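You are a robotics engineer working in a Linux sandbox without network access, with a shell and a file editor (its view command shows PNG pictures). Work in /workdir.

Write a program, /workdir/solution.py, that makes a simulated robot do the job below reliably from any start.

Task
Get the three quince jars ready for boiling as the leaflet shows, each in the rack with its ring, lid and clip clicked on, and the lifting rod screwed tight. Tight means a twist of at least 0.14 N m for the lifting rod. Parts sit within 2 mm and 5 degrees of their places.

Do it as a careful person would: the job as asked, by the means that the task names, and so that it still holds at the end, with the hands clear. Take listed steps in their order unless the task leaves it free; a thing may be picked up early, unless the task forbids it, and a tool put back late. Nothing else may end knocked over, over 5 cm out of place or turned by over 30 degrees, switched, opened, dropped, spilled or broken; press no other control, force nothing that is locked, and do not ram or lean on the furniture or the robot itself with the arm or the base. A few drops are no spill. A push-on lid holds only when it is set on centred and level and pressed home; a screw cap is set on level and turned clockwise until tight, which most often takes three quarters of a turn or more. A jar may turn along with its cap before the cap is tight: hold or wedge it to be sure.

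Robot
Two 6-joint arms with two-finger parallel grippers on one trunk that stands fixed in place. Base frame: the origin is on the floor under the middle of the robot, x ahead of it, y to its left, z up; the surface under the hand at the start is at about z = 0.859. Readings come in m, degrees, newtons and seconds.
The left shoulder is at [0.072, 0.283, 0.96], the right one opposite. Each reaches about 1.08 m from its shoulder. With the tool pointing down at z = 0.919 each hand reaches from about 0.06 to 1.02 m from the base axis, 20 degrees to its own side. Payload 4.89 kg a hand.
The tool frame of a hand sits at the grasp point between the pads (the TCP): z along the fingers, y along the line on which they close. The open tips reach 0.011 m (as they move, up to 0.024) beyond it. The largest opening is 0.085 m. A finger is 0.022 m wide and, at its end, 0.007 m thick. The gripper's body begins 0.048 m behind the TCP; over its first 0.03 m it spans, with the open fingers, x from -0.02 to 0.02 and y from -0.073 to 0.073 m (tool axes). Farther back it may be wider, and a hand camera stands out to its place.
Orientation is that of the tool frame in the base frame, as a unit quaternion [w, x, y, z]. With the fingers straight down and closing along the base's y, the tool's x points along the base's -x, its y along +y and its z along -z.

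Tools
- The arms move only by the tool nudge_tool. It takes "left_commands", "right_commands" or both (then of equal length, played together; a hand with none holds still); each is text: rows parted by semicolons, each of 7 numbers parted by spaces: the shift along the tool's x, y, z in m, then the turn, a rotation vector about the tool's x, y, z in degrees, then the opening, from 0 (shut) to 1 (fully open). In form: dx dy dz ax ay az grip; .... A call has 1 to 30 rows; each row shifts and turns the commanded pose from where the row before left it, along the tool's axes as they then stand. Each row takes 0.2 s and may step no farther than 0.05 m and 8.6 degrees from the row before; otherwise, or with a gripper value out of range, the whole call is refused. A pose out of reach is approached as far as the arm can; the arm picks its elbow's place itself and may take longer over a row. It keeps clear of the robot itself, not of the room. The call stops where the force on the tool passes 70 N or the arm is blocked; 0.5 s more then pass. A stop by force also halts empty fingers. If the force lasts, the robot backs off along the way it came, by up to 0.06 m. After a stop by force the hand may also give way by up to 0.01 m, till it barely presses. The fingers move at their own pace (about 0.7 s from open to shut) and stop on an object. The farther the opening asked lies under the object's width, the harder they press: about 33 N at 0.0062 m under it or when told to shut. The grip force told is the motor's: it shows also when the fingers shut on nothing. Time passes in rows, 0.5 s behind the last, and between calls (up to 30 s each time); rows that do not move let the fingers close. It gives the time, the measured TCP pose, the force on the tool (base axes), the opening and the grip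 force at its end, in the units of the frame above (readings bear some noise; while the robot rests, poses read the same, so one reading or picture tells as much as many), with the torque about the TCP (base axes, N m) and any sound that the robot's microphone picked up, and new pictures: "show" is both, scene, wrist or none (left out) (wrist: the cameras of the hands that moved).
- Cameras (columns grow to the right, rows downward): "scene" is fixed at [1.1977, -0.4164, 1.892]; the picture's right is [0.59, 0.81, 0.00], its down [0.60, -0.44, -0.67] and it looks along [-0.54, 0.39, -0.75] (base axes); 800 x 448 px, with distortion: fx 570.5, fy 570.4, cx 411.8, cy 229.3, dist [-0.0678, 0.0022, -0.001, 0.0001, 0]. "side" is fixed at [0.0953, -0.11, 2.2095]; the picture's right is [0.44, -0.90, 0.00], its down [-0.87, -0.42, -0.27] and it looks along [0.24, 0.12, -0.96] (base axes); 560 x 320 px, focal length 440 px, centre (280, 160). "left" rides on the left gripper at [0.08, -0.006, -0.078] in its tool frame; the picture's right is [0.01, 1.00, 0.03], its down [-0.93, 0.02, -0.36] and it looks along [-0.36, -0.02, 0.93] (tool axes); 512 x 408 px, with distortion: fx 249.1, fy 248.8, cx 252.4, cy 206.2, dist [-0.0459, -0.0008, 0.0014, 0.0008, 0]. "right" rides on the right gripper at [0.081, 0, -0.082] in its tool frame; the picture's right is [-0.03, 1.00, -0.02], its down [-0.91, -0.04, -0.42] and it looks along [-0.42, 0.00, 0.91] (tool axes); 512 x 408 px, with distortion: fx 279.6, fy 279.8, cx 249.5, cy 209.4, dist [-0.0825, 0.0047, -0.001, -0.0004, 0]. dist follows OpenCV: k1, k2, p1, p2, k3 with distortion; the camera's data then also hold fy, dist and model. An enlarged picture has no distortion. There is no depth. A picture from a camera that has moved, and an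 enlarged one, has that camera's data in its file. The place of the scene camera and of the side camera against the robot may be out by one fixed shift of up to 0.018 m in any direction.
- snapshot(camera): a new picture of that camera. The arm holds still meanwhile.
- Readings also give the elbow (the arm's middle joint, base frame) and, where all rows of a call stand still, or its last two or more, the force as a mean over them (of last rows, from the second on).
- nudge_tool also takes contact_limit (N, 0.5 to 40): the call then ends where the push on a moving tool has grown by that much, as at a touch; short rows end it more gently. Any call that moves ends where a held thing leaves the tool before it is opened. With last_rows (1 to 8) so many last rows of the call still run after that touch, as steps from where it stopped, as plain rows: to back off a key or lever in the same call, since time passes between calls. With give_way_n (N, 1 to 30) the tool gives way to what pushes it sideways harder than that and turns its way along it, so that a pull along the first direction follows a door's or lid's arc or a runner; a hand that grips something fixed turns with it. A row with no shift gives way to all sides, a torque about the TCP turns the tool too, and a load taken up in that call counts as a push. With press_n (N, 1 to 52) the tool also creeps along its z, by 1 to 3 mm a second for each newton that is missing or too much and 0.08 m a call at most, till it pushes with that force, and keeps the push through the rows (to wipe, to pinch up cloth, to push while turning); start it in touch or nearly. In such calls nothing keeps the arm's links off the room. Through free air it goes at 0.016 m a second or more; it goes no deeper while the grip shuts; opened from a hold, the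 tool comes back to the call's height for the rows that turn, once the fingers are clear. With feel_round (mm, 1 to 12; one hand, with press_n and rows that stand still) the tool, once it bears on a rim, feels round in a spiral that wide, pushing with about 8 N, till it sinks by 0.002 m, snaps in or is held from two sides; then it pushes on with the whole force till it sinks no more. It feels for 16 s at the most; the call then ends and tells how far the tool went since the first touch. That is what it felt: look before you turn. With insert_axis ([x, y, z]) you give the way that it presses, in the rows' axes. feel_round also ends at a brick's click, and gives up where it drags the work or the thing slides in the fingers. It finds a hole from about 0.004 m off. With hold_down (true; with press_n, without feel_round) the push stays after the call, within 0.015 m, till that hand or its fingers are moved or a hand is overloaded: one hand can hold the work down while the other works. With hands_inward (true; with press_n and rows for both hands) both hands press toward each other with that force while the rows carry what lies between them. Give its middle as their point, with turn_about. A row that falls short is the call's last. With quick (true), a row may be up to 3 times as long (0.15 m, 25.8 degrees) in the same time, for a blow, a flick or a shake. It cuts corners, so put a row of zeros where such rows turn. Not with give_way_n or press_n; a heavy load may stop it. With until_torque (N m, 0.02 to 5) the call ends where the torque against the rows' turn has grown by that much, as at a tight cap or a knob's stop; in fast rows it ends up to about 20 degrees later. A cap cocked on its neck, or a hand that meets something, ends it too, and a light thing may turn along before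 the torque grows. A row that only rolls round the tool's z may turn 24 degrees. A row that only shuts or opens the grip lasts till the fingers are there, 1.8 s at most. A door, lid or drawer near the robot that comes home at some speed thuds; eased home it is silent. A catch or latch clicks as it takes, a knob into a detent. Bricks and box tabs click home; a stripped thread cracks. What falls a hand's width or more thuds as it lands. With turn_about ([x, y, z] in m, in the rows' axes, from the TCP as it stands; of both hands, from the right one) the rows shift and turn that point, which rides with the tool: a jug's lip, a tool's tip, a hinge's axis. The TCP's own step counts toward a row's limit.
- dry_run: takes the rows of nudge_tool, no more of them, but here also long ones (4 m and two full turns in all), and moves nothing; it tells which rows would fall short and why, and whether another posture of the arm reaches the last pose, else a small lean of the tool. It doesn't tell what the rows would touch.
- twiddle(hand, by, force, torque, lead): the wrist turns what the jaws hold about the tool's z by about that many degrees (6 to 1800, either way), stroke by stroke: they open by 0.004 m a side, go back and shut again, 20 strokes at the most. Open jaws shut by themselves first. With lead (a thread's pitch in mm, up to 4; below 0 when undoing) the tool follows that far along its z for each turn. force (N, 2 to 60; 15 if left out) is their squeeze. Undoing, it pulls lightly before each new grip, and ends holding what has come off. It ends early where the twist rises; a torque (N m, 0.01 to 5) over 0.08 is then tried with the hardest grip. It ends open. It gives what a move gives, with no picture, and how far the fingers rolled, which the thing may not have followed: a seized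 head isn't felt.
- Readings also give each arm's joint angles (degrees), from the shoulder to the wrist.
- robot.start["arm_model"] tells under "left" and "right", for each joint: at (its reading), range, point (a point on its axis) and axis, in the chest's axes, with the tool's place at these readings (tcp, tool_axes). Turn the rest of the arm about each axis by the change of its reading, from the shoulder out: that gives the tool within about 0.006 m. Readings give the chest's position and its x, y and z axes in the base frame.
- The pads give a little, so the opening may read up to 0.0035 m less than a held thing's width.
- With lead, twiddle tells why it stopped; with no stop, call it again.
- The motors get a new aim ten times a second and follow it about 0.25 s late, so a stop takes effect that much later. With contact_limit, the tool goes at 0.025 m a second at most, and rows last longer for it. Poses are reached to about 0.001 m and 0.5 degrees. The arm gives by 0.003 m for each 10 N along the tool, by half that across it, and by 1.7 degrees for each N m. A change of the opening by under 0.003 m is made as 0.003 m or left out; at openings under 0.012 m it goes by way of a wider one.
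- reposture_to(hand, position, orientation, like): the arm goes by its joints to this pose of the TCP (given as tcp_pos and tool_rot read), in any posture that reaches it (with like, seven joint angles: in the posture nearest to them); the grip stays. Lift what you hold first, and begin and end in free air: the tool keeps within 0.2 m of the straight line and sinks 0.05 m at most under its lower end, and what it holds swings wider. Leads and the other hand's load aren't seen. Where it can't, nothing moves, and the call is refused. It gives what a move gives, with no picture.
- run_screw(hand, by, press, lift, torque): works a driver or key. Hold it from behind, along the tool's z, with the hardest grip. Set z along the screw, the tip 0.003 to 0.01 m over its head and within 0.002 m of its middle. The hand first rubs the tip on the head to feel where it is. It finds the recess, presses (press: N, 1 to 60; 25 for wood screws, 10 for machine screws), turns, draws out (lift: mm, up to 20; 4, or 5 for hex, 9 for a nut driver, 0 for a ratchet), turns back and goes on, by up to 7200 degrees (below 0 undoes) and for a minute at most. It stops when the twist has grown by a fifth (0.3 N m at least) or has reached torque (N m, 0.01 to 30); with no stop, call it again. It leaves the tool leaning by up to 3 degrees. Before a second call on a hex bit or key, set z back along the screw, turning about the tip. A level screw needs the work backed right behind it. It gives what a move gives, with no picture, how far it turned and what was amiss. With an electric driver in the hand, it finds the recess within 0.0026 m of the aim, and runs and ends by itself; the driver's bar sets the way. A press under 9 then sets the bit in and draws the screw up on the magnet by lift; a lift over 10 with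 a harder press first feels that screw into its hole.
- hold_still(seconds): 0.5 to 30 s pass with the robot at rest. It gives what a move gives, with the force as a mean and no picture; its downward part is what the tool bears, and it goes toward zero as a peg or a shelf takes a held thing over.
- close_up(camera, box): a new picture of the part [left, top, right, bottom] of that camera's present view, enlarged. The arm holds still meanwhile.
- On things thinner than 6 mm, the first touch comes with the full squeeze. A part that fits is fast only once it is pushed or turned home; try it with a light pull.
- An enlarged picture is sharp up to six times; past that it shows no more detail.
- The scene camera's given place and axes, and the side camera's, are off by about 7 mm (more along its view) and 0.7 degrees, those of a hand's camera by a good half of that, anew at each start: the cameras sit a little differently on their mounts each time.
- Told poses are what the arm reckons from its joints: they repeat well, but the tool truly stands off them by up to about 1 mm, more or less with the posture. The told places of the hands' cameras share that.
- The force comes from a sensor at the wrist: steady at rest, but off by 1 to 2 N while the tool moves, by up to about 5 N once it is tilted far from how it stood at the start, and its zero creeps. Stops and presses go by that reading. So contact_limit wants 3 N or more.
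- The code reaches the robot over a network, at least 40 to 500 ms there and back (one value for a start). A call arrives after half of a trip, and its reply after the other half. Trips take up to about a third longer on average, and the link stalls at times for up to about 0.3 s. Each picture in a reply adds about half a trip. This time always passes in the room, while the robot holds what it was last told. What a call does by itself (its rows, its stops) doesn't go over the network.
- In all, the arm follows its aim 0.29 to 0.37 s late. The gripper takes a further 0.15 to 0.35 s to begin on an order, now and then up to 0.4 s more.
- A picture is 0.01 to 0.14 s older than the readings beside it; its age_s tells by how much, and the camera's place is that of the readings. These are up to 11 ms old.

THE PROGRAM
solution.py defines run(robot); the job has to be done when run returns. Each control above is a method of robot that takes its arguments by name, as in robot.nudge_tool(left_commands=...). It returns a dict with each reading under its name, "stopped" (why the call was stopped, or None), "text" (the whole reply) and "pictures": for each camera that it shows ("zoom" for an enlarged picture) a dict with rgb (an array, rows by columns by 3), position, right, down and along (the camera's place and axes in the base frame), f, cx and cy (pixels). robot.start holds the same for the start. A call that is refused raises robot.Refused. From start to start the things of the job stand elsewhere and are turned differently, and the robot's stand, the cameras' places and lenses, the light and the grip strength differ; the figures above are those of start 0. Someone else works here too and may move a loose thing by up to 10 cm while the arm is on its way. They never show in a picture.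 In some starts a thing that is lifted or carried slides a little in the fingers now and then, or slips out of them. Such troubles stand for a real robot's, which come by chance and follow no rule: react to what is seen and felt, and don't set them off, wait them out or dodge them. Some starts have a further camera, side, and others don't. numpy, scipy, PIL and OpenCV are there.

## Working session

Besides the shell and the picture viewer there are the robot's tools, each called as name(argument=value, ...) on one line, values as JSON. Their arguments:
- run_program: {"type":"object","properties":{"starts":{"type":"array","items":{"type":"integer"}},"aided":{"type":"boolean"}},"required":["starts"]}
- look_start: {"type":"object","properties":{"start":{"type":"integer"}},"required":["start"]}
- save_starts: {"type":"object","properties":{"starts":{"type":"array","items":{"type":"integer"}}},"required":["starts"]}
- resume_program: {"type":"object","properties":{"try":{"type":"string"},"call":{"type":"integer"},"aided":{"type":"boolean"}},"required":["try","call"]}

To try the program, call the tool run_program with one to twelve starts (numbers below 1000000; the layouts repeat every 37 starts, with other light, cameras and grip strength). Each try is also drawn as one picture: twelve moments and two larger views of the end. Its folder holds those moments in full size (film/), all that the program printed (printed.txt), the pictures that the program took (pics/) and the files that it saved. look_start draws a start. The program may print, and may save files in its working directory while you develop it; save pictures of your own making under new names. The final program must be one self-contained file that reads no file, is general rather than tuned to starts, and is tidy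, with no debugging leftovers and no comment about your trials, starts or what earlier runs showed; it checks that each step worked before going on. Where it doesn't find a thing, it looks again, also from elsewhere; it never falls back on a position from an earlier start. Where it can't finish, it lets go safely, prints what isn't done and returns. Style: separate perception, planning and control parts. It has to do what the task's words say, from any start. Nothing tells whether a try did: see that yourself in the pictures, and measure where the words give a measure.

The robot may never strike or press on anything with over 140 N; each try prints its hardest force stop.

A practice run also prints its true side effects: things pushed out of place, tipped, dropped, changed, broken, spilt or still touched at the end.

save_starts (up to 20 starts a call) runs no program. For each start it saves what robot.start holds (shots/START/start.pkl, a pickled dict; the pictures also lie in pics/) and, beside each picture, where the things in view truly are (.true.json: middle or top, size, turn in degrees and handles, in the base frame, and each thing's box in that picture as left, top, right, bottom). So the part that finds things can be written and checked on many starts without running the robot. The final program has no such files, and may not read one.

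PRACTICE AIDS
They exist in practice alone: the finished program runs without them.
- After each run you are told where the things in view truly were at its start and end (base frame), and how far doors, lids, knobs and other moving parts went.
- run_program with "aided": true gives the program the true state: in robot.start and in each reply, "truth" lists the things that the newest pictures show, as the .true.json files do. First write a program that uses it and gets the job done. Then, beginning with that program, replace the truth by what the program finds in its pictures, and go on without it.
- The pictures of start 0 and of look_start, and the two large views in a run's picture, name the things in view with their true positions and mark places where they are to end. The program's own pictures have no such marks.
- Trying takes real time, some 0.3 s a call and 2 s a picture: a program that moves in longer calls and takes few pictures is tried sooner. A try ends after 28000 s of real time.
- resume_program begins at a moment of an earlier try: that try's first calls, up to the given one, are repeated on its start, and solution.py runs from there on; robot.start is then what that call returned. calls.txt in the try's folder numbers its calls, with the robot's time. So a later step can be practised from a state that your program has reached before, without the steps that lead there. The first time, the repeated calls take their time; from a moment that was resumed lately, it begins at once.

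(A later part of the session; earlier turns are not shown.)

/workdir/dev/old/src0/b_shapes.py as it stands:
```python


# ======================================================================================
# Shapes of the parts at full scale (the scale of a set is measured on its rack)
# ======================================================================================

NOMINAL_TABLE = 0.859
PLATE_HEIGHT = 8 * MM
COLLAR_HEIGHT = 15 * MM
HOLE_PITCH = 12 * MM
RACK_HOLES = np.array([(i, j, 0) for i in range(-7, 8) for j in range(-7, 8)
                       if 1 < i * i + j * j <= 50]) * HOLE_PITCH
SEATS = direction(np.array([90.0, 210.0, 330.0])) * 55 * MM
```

```bash
cd /workdir && ls dev dev/src runs && wc -l dev/src/*.py
```

```text
dev:
build.sh
exp8.py
exp9.py
m.py
mont.py
old
plan_view.py
rec.py
src
t_cands.py
t_mod.py
t_near.py
t_near_sum.py
t_rz.py
t_search.py
t_v.py
util.py

dev/src:
a_geometry.py
b_shapes.py
c_view.py
d_rack.py
e_fit.py
h_arm.py
k_hand.py

runs:
003_start0
004_start15
004_start22
005_start15
006_start29
007_start29
008_start29
009_start29
010_start29
011_start29
012_start14
012_start15
012_start18
012_start2
012_start25
012_start32
012_start36
012_start6
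013_start37
013_start39
013_start43
013_start45
013_start51
013_start52
013_start55
013_start58
013_start62
013_start64
013_start69
013_start73
  101 dev/src/a_geometry.py
  232 dev/src/b_shapes.py
  130 dev/src/c_view.py
  148 dev/src/d_rack.py
  212 dev/src/e_fit.py
   51 dev/src/h_arm.py
  110 dev/src/k_hand.py
  984 total
```

```bash
cd /workdir && cat dev/src/a_geometry.py dev/src/b_shapes.py
```

```text
import itertools
from dataclasses import dataclass
from functools import cached_property

import cv2
import numpy as np
from scipy import ndimage
from scipy.optimize import least_squares
from scipy.spatial import cKDTree
from scipy.spatial.transform import Rotation

# ======================================================================================
# Geometry: poses are 4 x 4 matrices, lengths are in metres and angles in degrees
# ======================================================================================

MM = 1e-3
EX, EY, EZ = np.eye(3)
DOWN = np.diag([-1.0, 1.0, -1.0])


def unit(v):
    v = np.asarray(v, float)
    return v / np.maximum(np.linalg.norm(v, axis=-1, keepdims=True), 1e-12)


def norm(v):
    return np.linalg.norm(v, axis=-1)


def rot(axis, degrees):
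    return cv2.Rodrigues(unit(axis) * np.radians(degrees))[0]


def rotvec(R):
    return Rotation.from_matrix(R).as_rotvec(degrees=True)


def pose(R=None, p=(0.0, 0.0, 0.0)):
    T = np.eye(4)
    if R is not None:
        T[:3, :3] = R
    T[:3, 3] = p
    return T


def small_pose(x):
    """The pose for a shift x[:3] and a rotation vector x[3:] in radians."""
    return pose(cv2.Rodrigues(np.array(x[3:6], float))[0], x[:3])


def inverse(T):
    return pose(T[:3, :3].T, -T[:3, :3].T @ T[:3, 3])


def apply(T, points):
    return np.asarray(points, float) @ T[:3, :3].T + T[:3, 3]


def shifted(T, by):
    return pose(T[:3, :3], T[:3, 3] + by)


def turned(T, R, about):
    return pose(R @ T[:3, :3], about + R @ (T[:3, 3] - about))


def backed(T, by):
    """The pose drawn back along its own z axis."""
    return shifted(T, -by * T[:3, 2])


def axes(z, x=None, y=None):
    """The rotation with this z axis whose x (or y) axis is nearest to the one given."""
    z = unit(z)
    if y is not None:
        x = np.cross(y, z)
    elif x is None:
        x = EX if abs(z[0]) < 0.9 else EY
    y = unit(np.cross(z, x))
    return np.column_stack([np.cross(y, z), y, z])


def heading(v):
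    return np.degrees(np.arctan2(v[1], v[0]))


def direction(degrees):
    a = np.radians(degrees)
    return np.stack([np.cos(a), np.sin(a), 0 * a], -1)


def angle_between(a, b):
    return np.degrees(np.arccos(np.clip(unit(a) @ unit(b), -1, 1)))


def wrap(degrees, period=360.0):
    return (degrees + period / 2) % period - period / 2


def circle(radius, z=0.0, n=48):
    return direction(np.arange(n) * 360.0 / n) * radius + EZ * z
# ======================================================================================
# Shapes: the gripper, and the parts at full scale (a set's scale is measured on its rack)
# ======================================================================================

NOMINAL_TABLE = 0.859
FULL_OPENING = 0.085
BOARD_HEIGHT = 12 * MM
PLATE_HEIGHT = 8 * MM
COLLAR_HEIGHT = 15 * MM
HOLE_PITCH = 12 * MM
RACK_HOLES = np.array([(i, j, 0) for i in range(-7, 8) for j in range(-7, 8)
                       if 1 < i * i + j * j <= 50]) * HOLE_PITCH
SEATS = direction(np.array([90.0, 210.0, 330.0])) * 55.8 * MM


def tip_reach(width):
    """How far the finger tips lie beyond the TCP at this opening."""
    return np.sqrt(0.05749 ** 2 - (width / 2 - 0.0055) ** 2) - 0.0333


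def gripper_boxes(width):
    """Boxes (low and high corner) that cover the hand; the last two are camera and wrist."""
    gap, tip = width / 2 / MM, tip_reach(width) / MM
    finger = [(11, gap, gap + 7.5, tip), (11, gap, gap + 13, tip - 4),
              (14, gap, gap + 22, tip - 30), (20, gap - 8, gap + 32, tip - 40),
              (20, gap - 20, max(gap + 32, 48), tip - 55)]
    boxes = [[(-x, a, -300), (x, b, z)] for x, inner, outer, z in finger
             for a, b in ((inner, outer), (-outer, -inner))]
    boxes += [[(a, -y, -300), (b, y, z)] for a, b, y, z in
              [(-20, 20, 66, -50), (-57, 38, 43, -78), (0, 104, 20, -78), (-60, 60, 60, -190)]]
    return np.array(boxes) * MM


def box_distance(points, boxes):
    """Signed distance from each point to the nearest box."""
    out = np.maximum(boxes[:, None, 0] - points, points - boxes[:, None, 1])
    return (norm(np.maximum(out, 0)) + np.minimum(out.max(-1), 0)).min(0)


def walk(corners, spacing):
    """Evenly spaced points along a chain of straight pieces, and its direction at them."""
    pieces = np.diff(corners, axis=0)
    ends = np.cumsum(norm(pieces))
    count = max(int(ends[-1] / spacing), 1)
    along = (np.arange(count) + 0.5) * ends[-1] / count
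    piece = np.searchsorted(ends, along)
    return corners[piece + 1] - unit(pieces[piece]) * (ends[piece] - along)[:, None], unit(pieces[piece])


class Turned:
    """A solid of revolution about z. `profile` is its outer line and `rims` are the circles that
    show on it, both as (radius, z); `inner_rims` show through its glass."""

    round = True

    def __init__(self, scale, profile, rims, inner_rims=()):
        self.profile = np.array(profile) * MM * scale
        self.flank, self.slope = walk(self.profile, 2.5 * MM)
        circles = [circle(r * MM * scale, z * MM * scale, int(1.6 * r) + 6)
                   for r, z in (*rims, *inner_rims)]
        self.points = np.vstack(circles)
        self.clear = np.arange(len(self.points)) >= sum(map(len, circles[:len(rims)]))
        self.cloud = np.vstack([circle(r, z, int(1.5 * r / MM) + 4) for r, z in (*self.profile, *self.flank)])
        self.middle = EZ * self.profile[-1, 1] / 2

    def outline(self, eye):
        """The points and directions of the edges that show from there."""
        (r, z), (dr, dz) = self.flank.T, self.slope.T
        cosine = (r + dr / np.maximum(dz, 1e-6) * (eye[2] - z)) / max(norm(eye[:2]), 1e-6)
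        shows = np.abs(cosine) < 0.97
        spread = np.degrees(np.arccos(cosine[shows]))
        outward = direction(heading(eye) + np.r_[spread, -spread])
        r, z, dr, dz = (np.tile(v[shows], 2)[:, None] for v in (r, z, dr, dz))
        points = np.vstack([self.points, outward * r + EZ * z])
        tangents = np.vstack([unit(np.cross(EZ, self.points)), outward * dr + EZ * dz])
        way = points + unit(eye - points) * np.geomspace(2 * MM, 0.14, 20)[:, None, None]
        wall = np.interp(way[..., 2], self.profile[:, 1], self.profile[:, 0], 0, 0)
        shows = (norm(way[..., :2]) > wall - 0.4 * MM).all(0)
        shows[:len(self.clear)] |= self.clear
        return points[shows], tangents[shows]


class Extruded:
    """A flat figure drawn out between two heights, then turned by R. Its `loops` run with the
    material on their left. Unless it is `shiny`, only its silhouette shows."""

    round = False

    def __init__(self, scale, loops, heights, R=np.eye(3), shiny=False):
        loops = [np.c_[loop, np.zeros(len(loop))] * MM * scale for loop in loops]
        self.heights, self.R, self.shiny = np.array(heights) * MM * scale, R, shiny
        self.starts = np.vstack(loops)
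        self.sides = np.vstack([np.roll(loop, -1, 0) - loop for loop in loops])
        before = np.vstack([loop - np.roll(loop, 1, 0) for loop in loops])
        sharp = (unit(before) * unit(self.sides)).sum(1) < 0.8
        line, along = (np.vstack(v) for v in
                       zip(*(walk(np.vstack([loop, loop[0]]), 2.5 * MM) for loop in loops)))
        groups = [(line + EZ * z, along, np.cross(along, EZ)) for z in self.heights]
        outward = unit(np.cross(unit(before) + unit(self.sides), EZ))[sharp]
        for z in np.arange(self.heights[0] + 3.5 * MM, self.heights[1] - MM, 4.5 * MM):
            groups.append((self.starts[sharp] + EZ * z, 0 * outward + EZ, outward))
        self.points, self.tangents, self.outward = (np.vstack(v) for v in zip(*groups))
        self.cloud = self.points @ R.T
        self.middle = (self.cloud.min(0) + self.cloud.max(0)) / 2

    def outline(self, eye):
        """The points and directions of the edges that show from there."""
        def cross(a, b):
            return a[..., 0] * b[..., 1] - a[..., 1] * b[..., 0]

        sight = (eye @ self.R - self.points)[:, None]
        offset = self.starts - (self.points + self.outward * 0.02 * MM)[:, None]
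        slant = cross(sight, self.sides) + 1e-15
        way, share = cross(offset, self.sides) / slant, cross(offset, sight) / slant
        z = self.points[:, 2:] + way * sight[..., 2]
        shows = ~((way > 0) & (share >= 0) & (share <= 1)
                  & (z > self.heights[0]) & (z < self.heights[1])).any(1)
        if not self.shiny:
            near_face = (self.points[:, 2] - self.heights.mean()) * sight[:, 0, 2] > 0
            shows &= ~near_face | ((self.outward * sight[:, 0]).sum(1) < 0)
        return self.cloud[shows], self.tangents[shows] @ self.R.T


@dataclass
class Grip:
    """A way to hold a part. T is the TCP in the part's frame, and `gaps` are the rooms that may
    be left between each pad and the part on the way in, the best first."""

    T: np.ndarray
    width: float
    cost: float
    placing: bool
    gaps: np.ndarray


@dataclass(eq=False)
class Part:
    """A kind of part. It lies about as one of `rests`. Its `swatch` points differ from their
    surroundings by one unit of `tint`, which weighs logarithmic red, green and blue. Fitted,
    its origin is `seat` over the rack's plate, and from `entry` higher it is clear to move."""

    name: str
    shape: object
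    rests: list
    grips: list
    seat: float
    entry: float
    swatch: np.ndarray = None
    tint: tuple = None


def grips(scale, centre, closing, approach, width, depth, cost=0.0, placing=False, gaps=(8, 5, 2.5)):
    """The two grips that close on the centre with the finger tips `depth` beyond it (in mm)."""
    width *= MM * scale
    place = (centre + approach * depth) * MM * scale - approach * tip_reach(width)
    return [Grip(pose(axes(approach, y=side * closing), place), width, cost, placing,
                 np.array(gaps) * MM) for side in (1, -1)]


def round_grips(scale, z, lean, width, depth, cost=0.0):
    """Grips all round a turned part, coming in at `lean` from its top."""
    return [grip for closing in direction(np.arange(0, 360 if lean else 180, 15))
            for grip in grips(scale, EZ * z, closing, rot(closing, lean) @ -EZ, width, depth, cost,
                              placing=not lean)]


def spun(turns, step, span=360):
    return [rot(EZ, yaw) @ R for R in turns for yaw in range(0, span, step)]


def jar(scale):
    shape = Turned(scale, [(25, 0), (27, 2), (27, 50), (24.5, 54.5), (27, 58), (27, 63.5), (21, 63.6),
                           (21, 71.5), (20, 73)], [(27, 63.5), (26.3, 1)], [(18, 69)])
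    holds = round_grips(scale, 50, 0, 54, 8) + round_grips(scale, 14, 150, 54, 8, 1)
    for lean in (70, 90, 110):
        holds += round_grips(scale, 20, lean, 54, 9, 1)
    return Part("jar", shape, [np.eye(3)] + spun([rot(EY, 15)], 45) + spun([rot(EY, 90)], 10), holds,
                0.0, 17 * MM, np.vstack([circle(0.012, z, 8) for z in (0.02, 0.035, 0.05)]), (-5, 10, -5))


def ring(scale):
    rim = direction(np.linspace(12, 348, 37))[:, :2] * 27
    tab = [(36.5, -4.9), (38.5, -3), (38.5, 3), (36.5, 4.9)]
    shape = Extruded(scale, [np.vstack([rim, tab]), circle(21.3, n=36)[::-1, :2]], (0, 3))
    holds = [grips(scale, EX * (29 + 11 / scale), direction(90 + twist), -EZ, 11, 0, abs(twist) / 4,
                   placing=True, gaps=(2.2 + abs(twist) / 8,))[0] for twist in (0, -4, 4, -8, 8)]
    return Part("ring", shape, spun([np.eye(3)] + spun([rot(EY, 22)], 60), 15), holds,
                63.6 * MM * scale, 11 * MM, circle(0.024, 0.003, 24) * scale, (2.5, -2.5, 0))


def lid(scale):
    shape = Turned(scale, [(27, 0), (27, 12.4), (25.5, 14)], [(27, 0)], [(26.8, 12.5), (21.7, 8.2)])
    holds = round_grips(scale, 7, 0, 54, 4) + round_grips(scale, 7, 0, 54, 1, 0.8)
    return Part("lid", shape, [np.eye(3)] + spun([rot(EY, 18)], 45), holds, 66.6 * MM * scale, 8 * MM,
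                np.vstack([circle(r, 0.01, 12) for r in (0.01, 0.017)]), (-4, 8, -4))


def clip(scale):
    half = np.array([(31, -28.5), (26.5, -25.2), (29.2, -21.8), (29.2, -2.5), (27, 0), (15, 0),
                     (11, 11.2)])
    line = np.vstack([half, half[::-1] * [-1, 1]])
    outward = unit(np.diff(line, axis=0))[:, ::-1] * [1, -1]
    mitre = np.vstack([outward[0], outward]) + np.vstack([outward, outward[-1]])
    mitre /= (mitre ** 2).sum(1, keepdims=True)
    shape = Extruded(scale, [np.vstack([line + mitre, (line - mitre)[::-1]])], (-6, 6), rot(EX, 90), True)
    holds = grips(scale, EZ * 11, EY, -EZ, 12, 8, placing=True, gaps=(7, 4))
    for side, depth in itertools.product((EY, -EY), (4.5, 2, -0.5)):
        shallow = (4.5 - depth) / 4
        for lean in (-20, 0, 20):
            holds += grips(scale, EZ * -11, EX, rot(EX, lean) @ side, 59.4, depth, 1 + shallow + abs(lean) / 40)
        for x in (-28.6, 28.6):
            holds += grips(scale, EX * x - EZ * 19, EX, side, 5.3, depth, 2.5 + shallow, gaps=(6, 3))
    for lean in (-148, -130, 130, 148):
        holds += grips(scale, EZ * -24, EX, rot(EX, lean) @ -EZ, 62.6, 8, 2)
    on_side = rot(EX, 90)
    rests = (spun([on_side] + [rot(direction(a), 18) @ on_side for a in range(0, 360, 90)], 10)
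             + spun([np.eye(3), rot(EX, 180)], 10, 180)
             + spun([rot(EX, 50), rot(EX, 140), rot(EY, 25), rot(EY, 150)], 15))
    return Part("clip", shape, rests, holds, 81.2 * MM * scale, 31 * MM)


def rod(scale):
    shape = Turned(scale, [(7.5, 0), (7.5, 14), (5, 19), (5, 112), (10.6, 112.1), (9.3, 120.5),
                           (14, 121), (16, 124), (16, 140.5), (14.6, 143.3), (11, 145)],
                   [(7.5, 0), (5, 112), (12.5, 144.5)])
    holds = round_grips(scale, 133, 0, 32, 8)
    for z, lean, depth in itertools.product((34, 50, 66, 82, 96), (70, 90, 110), (7, 4, 2)):
        holds += round_grips(scale, z, lean, 10, depth, 1 + abs(z - 70) / 40 + (7 - depth) / 5)
    return Part("rod", shape, [np.eye(3)] + spun([rot(EY, t) for t in (80, 86, 92)], 4), holds,
                11.5 * MM * scale, 13 * MM, circle(0.008, 0.133, 12) * scale, (-1, -1, -1))
```

```bash
cd /workdir && cat dev/src/c_view.py dev/src/d_rack.py
```

```text
# ======================================================================================
# Perception: pictures, and the points in space that several of them agree on
# ======================================================================================

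FAINT_EDGE = 0.035


class View:
    """A picture without distortion. `fix` corrects the camera pose that the robot tells, and
    `blockers` are the poses and boxes of the hands."""

    def __init__(self, picture, fix=np.eye(4), blockers=()):
        self.rgb = np.ascontiguousarray(picture["rgb"])
        frame = np.column_stack([picture["right"], picture["down"], picture["along"]])
        self.told = pose(Rotation.from_matrix(frame).as_matrix(), picture["position"])
        self.T = self.told @ fix
        self.f = np.array([picture["f"], picture.get("fy", picture["f"])], float)
        self.centre = np.array([picture["cx"], picture["cy"]], float) - 0.5
        self.size = np.array(self.rgb.shape[1::-1])
        self.blockers = blockers

    @property
    def eye(self):
        return self.T[:3, 3]

    def project(self, points, T=None):
        q = apply(inverse(self.T if T is None else T), points)
        return q[..., :2] / np.maximum(q[..., 2:], 1e-4) * self.f + self.centre

    def rays(self, pixels):
        """The steps from the eye through the pixels, each to a depth of one."""
        return ((pixels - self.centre) / self.f) @ self.T[:3, :2].T + self.T[:3, 2]

    def on_plane(self, pixels, z):
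        rays = self.rays(pixels)
        return self.eye + rays * ((z - self.eye[2]) / np.minimum(rays[..., 2], -1e-3))[..., None]

    def inside(self, pixels, margin=1):
        return ((pixels >= margin) & (pixels <= self.size - 1 - margin)).all(-1)

    def pixel_size(self, point):
        """The length that one pixel covers at this point."""
        return max((point - self.eye) @ self.T[:3, 2], 0.02) / self.f[0]

    def warp(self, image, origin, column_step, row_step, size):
        """The image as it shows on a flat grid in space."""
        K = np.array([[self.f[0], 0, self.centre[0]], [0, self.f[1], self.centre[1]], [0, 0, 1]])
        H = K @ self.T[:3, :3].T @ np.column_stack([column_step, row_step, origin - self.eye])
        return cv2.warpPerspective(image, H, tuple(int(n) for n in size),
                                   flags=cv2.INTER_LINEAR | cv2.WARP_INVERSE_MAP)

    def hidden(self, points, margin=1.5 * MM):
        """Which of the points lie behind a hand."""
        hidden = np.zeros(len(points), bool)
        for T, boxes in self.blockers:
            eye = apply(inverse(T), self.eye)
            sight = apply(inverse(T), points) - eye + 1e-9
            for low, high in boxes:
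                a, b = (low - margin - eye) / sight, (high + margin - eye) / sight
                enter, leave = np.minimum(a, b).max(1), np.maximum(a, b).min(1)
                hidden |= (enter < leave) & (enter < 1) & (leave > 0)
        return hidden

    @cached_property
    def free(self):
        """Mask of the pixels that show no hand."""
        u, v = np.meshgrid(*(np.linspace(0, n - 1, 64) for n in self.size))
        free = ~self.hidden(self.eye + self.rays(np.c_[u.ravel(), v.ravel()]))
        free = cv2.erode(free.reshape(u.shape).astype(np.uint8), np.ones((2, 2)))
        return cv2.resize(free, tuple(self.size), interpolation=cv2.INTER_NEAREST)

    def levels(self, blur):
        """Logarithmic brightness, in which contrast does not depend on the light."""
        return np.log(cv2.GaussianBlur(self.rgb.astype(np.float32), (0, 0), blur) + 20)

    @cached_property
    def edges(self):
        return edge_field(self.rgb, 0.8)


def edge_field(rgb, blur):
    """Squared colour contrast at each pixel, as a vector at twice the angle of its normal."""
    smooth = cv2.GaussianBlur(rgb.astype(np.float32), (0, 0), blur)
    faint = (cv2.blur(smooth, (15, 15)) + 20) * (32 * FAINT_EDGE)
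    gx, gy = cv2.Scharr(smooth, -1, 1, 0) / faint, cv2.Scharr(smooth, -1, 0, 1) / faint
    return cv2.merge([cv2.transform(v, np.ones((1, 3))) for v in (gx * gx - gy * gy, 2 * gx * gy)])


def sample(image, pixels):
    """The image at a two-dimensional array of places."""
    return cv2.remap(image, pixels.astype(np.float32), None, cv2.INTER_LINEAR)


def stereo_points(view, others, near, far):
    """The edges in a view, placed in space where two neighbouring views agree on their depth."""
    def texture(v):
        return (v.levels(1.2) - v.levels(5.0)) * v.free[..., None]

    def window(a, b):
        return cv2.blur(cv2.transform(a * b, np.ones((1, 3))), (5, 5))

    own = np.ascontiguousarray(texture(view)[::2, ::2])
    shades = np.clip((view.levels(1.2)[::2, ::2] - 3) * 95, 0, 255).astype(np.uint8)
    edge = (cv2.Canny(shades, 14, 26) > 0) & (cv2.erode(view.free, np.ones((9, 9)))[::2, ::2] > 0)
    baseline = max(norm(v.eye - view.eye) for v in others)
    nearness = np.arange(1 / far, 1 / near, 1.5 / (view.f[0] * baseline))
    corner, right, below = view.rays(np.array([[0, 0], [2, 0], [0, 2]]))
    match = np.ones((len(nearness), edge.sum()), np.float32)
    own_energy = window(own, own)[edge]
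    for other in others:
        theirs = texture(other)
        for i, k in enumerate(nearness):
            seen = other.warp(theirs, view.eye + corner / k, (right - corner) / k,
                              (below - corner) / k, edge.shape[::-1])
            energy = window(seen, seen)[edge]
            scale = 0.5 * np.sqrt(np.abs(own_energy * energy)) + 0.25 * (own_energy + energy)
            match[i] = np.minimum(match[i], window(own, seen)[edge] / (scale + 5e-5))
    column = np.arange(match.shape[1])
    best = np.clip(match.argmax(0), 1, len(nearness) - 2)
    before, peak, after = (match[best + i, column] for i in (-1, 0, 1))
    rival = np.where(np.abs(np.arange(len(nearness))[:, None] - best) > 4, match, -1).max(0)
    sure = (peak > 0.7) & (1 - rival > 2.0 * (1 - peak)) & (peak >= np.maximum(before, after))
    between = 0.5 * (after - before) / np.maximum(2 * peak - before - after, 1e-6)
    depth = 1 / np.interp(best + between, np.arange(len(nearness)), nearness)
    pixels = np.argwhere(edge)[:, ::-1] * 2
    company = np.c_[pixels / 2, (best + between) * 2][sure]
    crowded = cKDTree(company).query_ball_point(company, 6, return_length=True) >= 7
    return (view.eye + view.rays(pixels) * depth[:, None])[sure][crowded]


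# ======================================================================================
# Perception: the rack, whose grid of holes also calibrates the hand cameras
# ======================================================================================

@dataclass
class Rack:
    """T lies in the middle of the plate's top face; `filled` lists the seats with a jar."""

    T: np.ndarray
    scale: float
    filled: tuple = ()

    @property
    def centre(self):
        return self.T[:3, 3]

    @property
    def table(self):
        return self.T[2, 3] - PLATE_HEIGHT * self.scale

    def sight_gaps(self, eye):
        """How far the line of sight to each hole stays from the collars and jars."""
        sight = apply(inverse(self.T), eye) / self.scale - RACK_HOLES
        heights = np.r_[np.linspace(0, COLLAR_HEIGHT, 5), np.linspace(25, 80, 6) * MM]
        through = RACK_HOLES[:, :2] + sight[:, :2] / sight[:, 2:] * heights[:, None, None]
        reach = norm(through[:, :, None] - SEATS[:, :2])
        collars = np.abs(reach[:5] - 29.3 * MM).min((0, 2)) - 1.7 * MM
        return np.minimum(collars, reach[..., list(self.filled)].min((0, 2), initial=1) - 27 * MM)


def dark_dots(view, radius_px):
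    """Centres of the round dark spots of about this radius."""
    level = np.log(view.rgb.astype(np.float32).mean(2) + 12)
    r = cv2.GaussianBlur(level, (0, 0), radius_px) - cv2.GaussianBlur(level, (0, 0), radius_px / 2)
    peak = (r == cv2.dilate(r, np.ones((5, 5)))) & (r > 0.06)
    y, x = np.array(np.nonzero(peak[2:-2, 2:-2])) + 2
    gx, gy = (r[y, x + 1] - r[y, x - 1]) / 2, (r[y + 1, x] - r[y - 1, x]) / 2
    xx, yy = r[y, x + 1] + r[y, x - 1] - 2 * r[y, x], r[y + 1, x] + r[y - 1, x] - 2 * r[y, x]
    xy = (r[y + 1, x + 1] + r[y - 1, x - 1] - r[y + 1, x - 1] - r[y - 1, x + 1]) / 4
    det = np.maximum(xx * yy - xy * xy, 1e-12)
    centres = np.c_[x - (yy * gx - xy * gy) / det, y - (xx * gy - xy * gx) / det]
    return centres[det > 0.17 * (xx + yy) ** 2]


def lattice_members(points, pitch):
    """Indices of the biggest patch of points that have square-grid neighbours."""
    gap, near = cKDTree(points).query(points, 5)
    step = points[near[:, 1:]] - points[:, None]
    good = np.abs(gap[:, 1:] / pitch - 1) < 0.16
    square = np.abs((np.exp(4j * np.arctan2(step[..., 1], step[..., 0])) * good).sum(1))
    members = np.nonzero(square > 1.9)[0]
    if len(members) < 12:
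        return members
    patches = cKDTree(points[members]).query_ball_point(points[members], 8 * pitch)
    return members[max(patches, key=len)]


def spot_rack(view, z, filled=()):
    """The rack as it appears in one view if its plate is at height z, or None."""
    pixel = view.pixel_size(view.on_plane(view.size / 2, z))
    dots = dark_dots(view, max(2.4 * MM / pixel, 1.5))
    if len(dots) < 25:
        return None
    points = view.on_plane(dots, z)[:, :2]
    patch = points[lattice_members(points, 0.965 * HOLE_PITCH)]
    if len(patch) < 20:
        return None
    middle = patch.mean(0)
    turns, pitches = np.meshgrid(np.arange(0, 90, 0.5), np.arange(0.82, 1.12, 0.005) * HOLE_PITCH)
    waves = [np.exp(2j * np.pi * (direction(turns + a)[..., :2] / pitches[..., None])
                    @ (patch - middle).T).mean(-1) for a in (0, 90)]
    best = np.unravel_index(np.argmax(np.abs(waves[0]) + np.abs(waves[1])), turns.shape)
    turn, pitch = turns[best], pitches[best]
    frame = rot(EZ, turn)[:2, :2]
    origin = middle + frame @ [np.angle(w[best]) for w in waves] * pitch / (2 * np.pi)
    grid = (points - origin) @ frame / pitch
    grid = grid[(norm(grid - np.round(grid)) < 0.2) & (np.abs(grid).max(1) < 15)]
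    seen = np.zeros((32, 32), bool)
    seen[tuple(np.round(grid).astype(int).T)] = True
    ranked = [(10, None), (10, None)]
    for i, j, quarter in itertools.product(range(-5, 6), range(-5, 6), range(4)):
        cells = (RACK_HOLES / HOLE_PITCH @ rot(EZ, 90 * quarter).T)[:, :2] + [i, j]
        found = seen[tuple(np.round(cells).astype(int).T)]
        T = pose(rot(EZ, turn + 90 * quarter), [*(origin + frame @ [i, j] * pitch), z])
        if found.sum() > 0.5 * len(patch):
            rack = Rack(T, pitch / HOLE_PITCH, filled)
            gaps = rack.sight_gaps(view.eye)
            ranked.append(((found & (gaps > -0.5 * MM)).sum() - (~found & (gaps > 2 * MM)).sum(), rack))
    ranked.sort(key=lambda entry: -entry[0])
    return ranked[0][1] if ranked[0][0] > ranked[1][0] + 7 else None


def match_holes(view, rack):
    """Pairs the holes of a rack that stands about there with the spots in the picture."""
    holes = RACK_HOLES[rack.sight_gaps(view.eye) > 2 * MM]
    pixel = view.pixel_size(rack.centre)
    dots = dark_dots(view, max(2.4 * MM / pixel, 1.5))
    if len(dots) < 8:
        return holes[:0], dots[:0]
    expected = view.project(apply(rack.T, holes * rack.scale))
    gap, nearest = cKDTree(dots).query(expected)
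    keep = gap < 4.5 * MM / pixel
    for limit in (2.0, 1.0, 0.6):
        if keep.sum() < 8:
            return holes[:0], dots[:0]
        basis = np.c_[expected, np.ones(len(expected))]
        trend = np.linalg.lstsq(basis[keep], dots[nearest[keep]], rcond=None)[0]
        gap, nearest = cKDTree(dots).query(basis @ trend)
        keep = gap < limit * MM / pixel
    return holes[keep], dots[nearest[keep]]


def fit_rack(views, guesses, rack, calibrating):
    """Fits the level rack to the holes in the views, and with it, when calibrating, its scale
    and the correction of the camera. Returns the rack, that correction and the views that fit."""
    sightings = [(view, *match_holes(view, guess)) for view, guess in zip(views, guesses) if guess]
    sightings = [entry for entry in sightings if len(entry[1]) >= 8]
    if not sightings:
        return rack, np.eye(4), 0

    def unpack(x):
        x = np.r_[x, np.zeros(11 - len(x))]
        T = rack.T @ small_pose([*x[:3], 0, 0, x[3]])
        return Rack(T, rack.scale + x[4], rack.filled), small_pose(x[5:])

    def misses(x):
        fitted, fix = unpack(x)
        return [(view.project(apply(fitted.T, holes * fitted.scale), view.T @ fix) - dots)
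                * view.pixel_size(rack.centre) / MM for view, holes, dots in sightings]

    x = least_squares(lambda x: np.r_[np.concatenate(misses(x)).ravel(), x[5:] / 0.03],
                      np.zeros(11 if calibrating else 4), loss="soft_l1", f_scale=0.3,
                      x_scale="jac").x
    return *unpack(x), sum(np.median(norm(miss)) < 1.0 for miss in misses(x))


def calibrate(views, z):
    """The rack and the correction of the camera that took these views of it, or None."""
    guesses = [spot_rack(view, z) for view in views]
    if sum(guess is not None for guess in guesses) < 3:
        return None
    rack, fix, _ = fit_rack(views, guesses, next(guess for guess in guesses if guess), True)
    for view in views:
        view.T = view.T @ fix
    rack, finer, fitting = fit_rack(views, [rack] * len(views), rack, True)
    return (rack, fix @ finer) if fitting >= max(len(views) - 1, 4) else None
```

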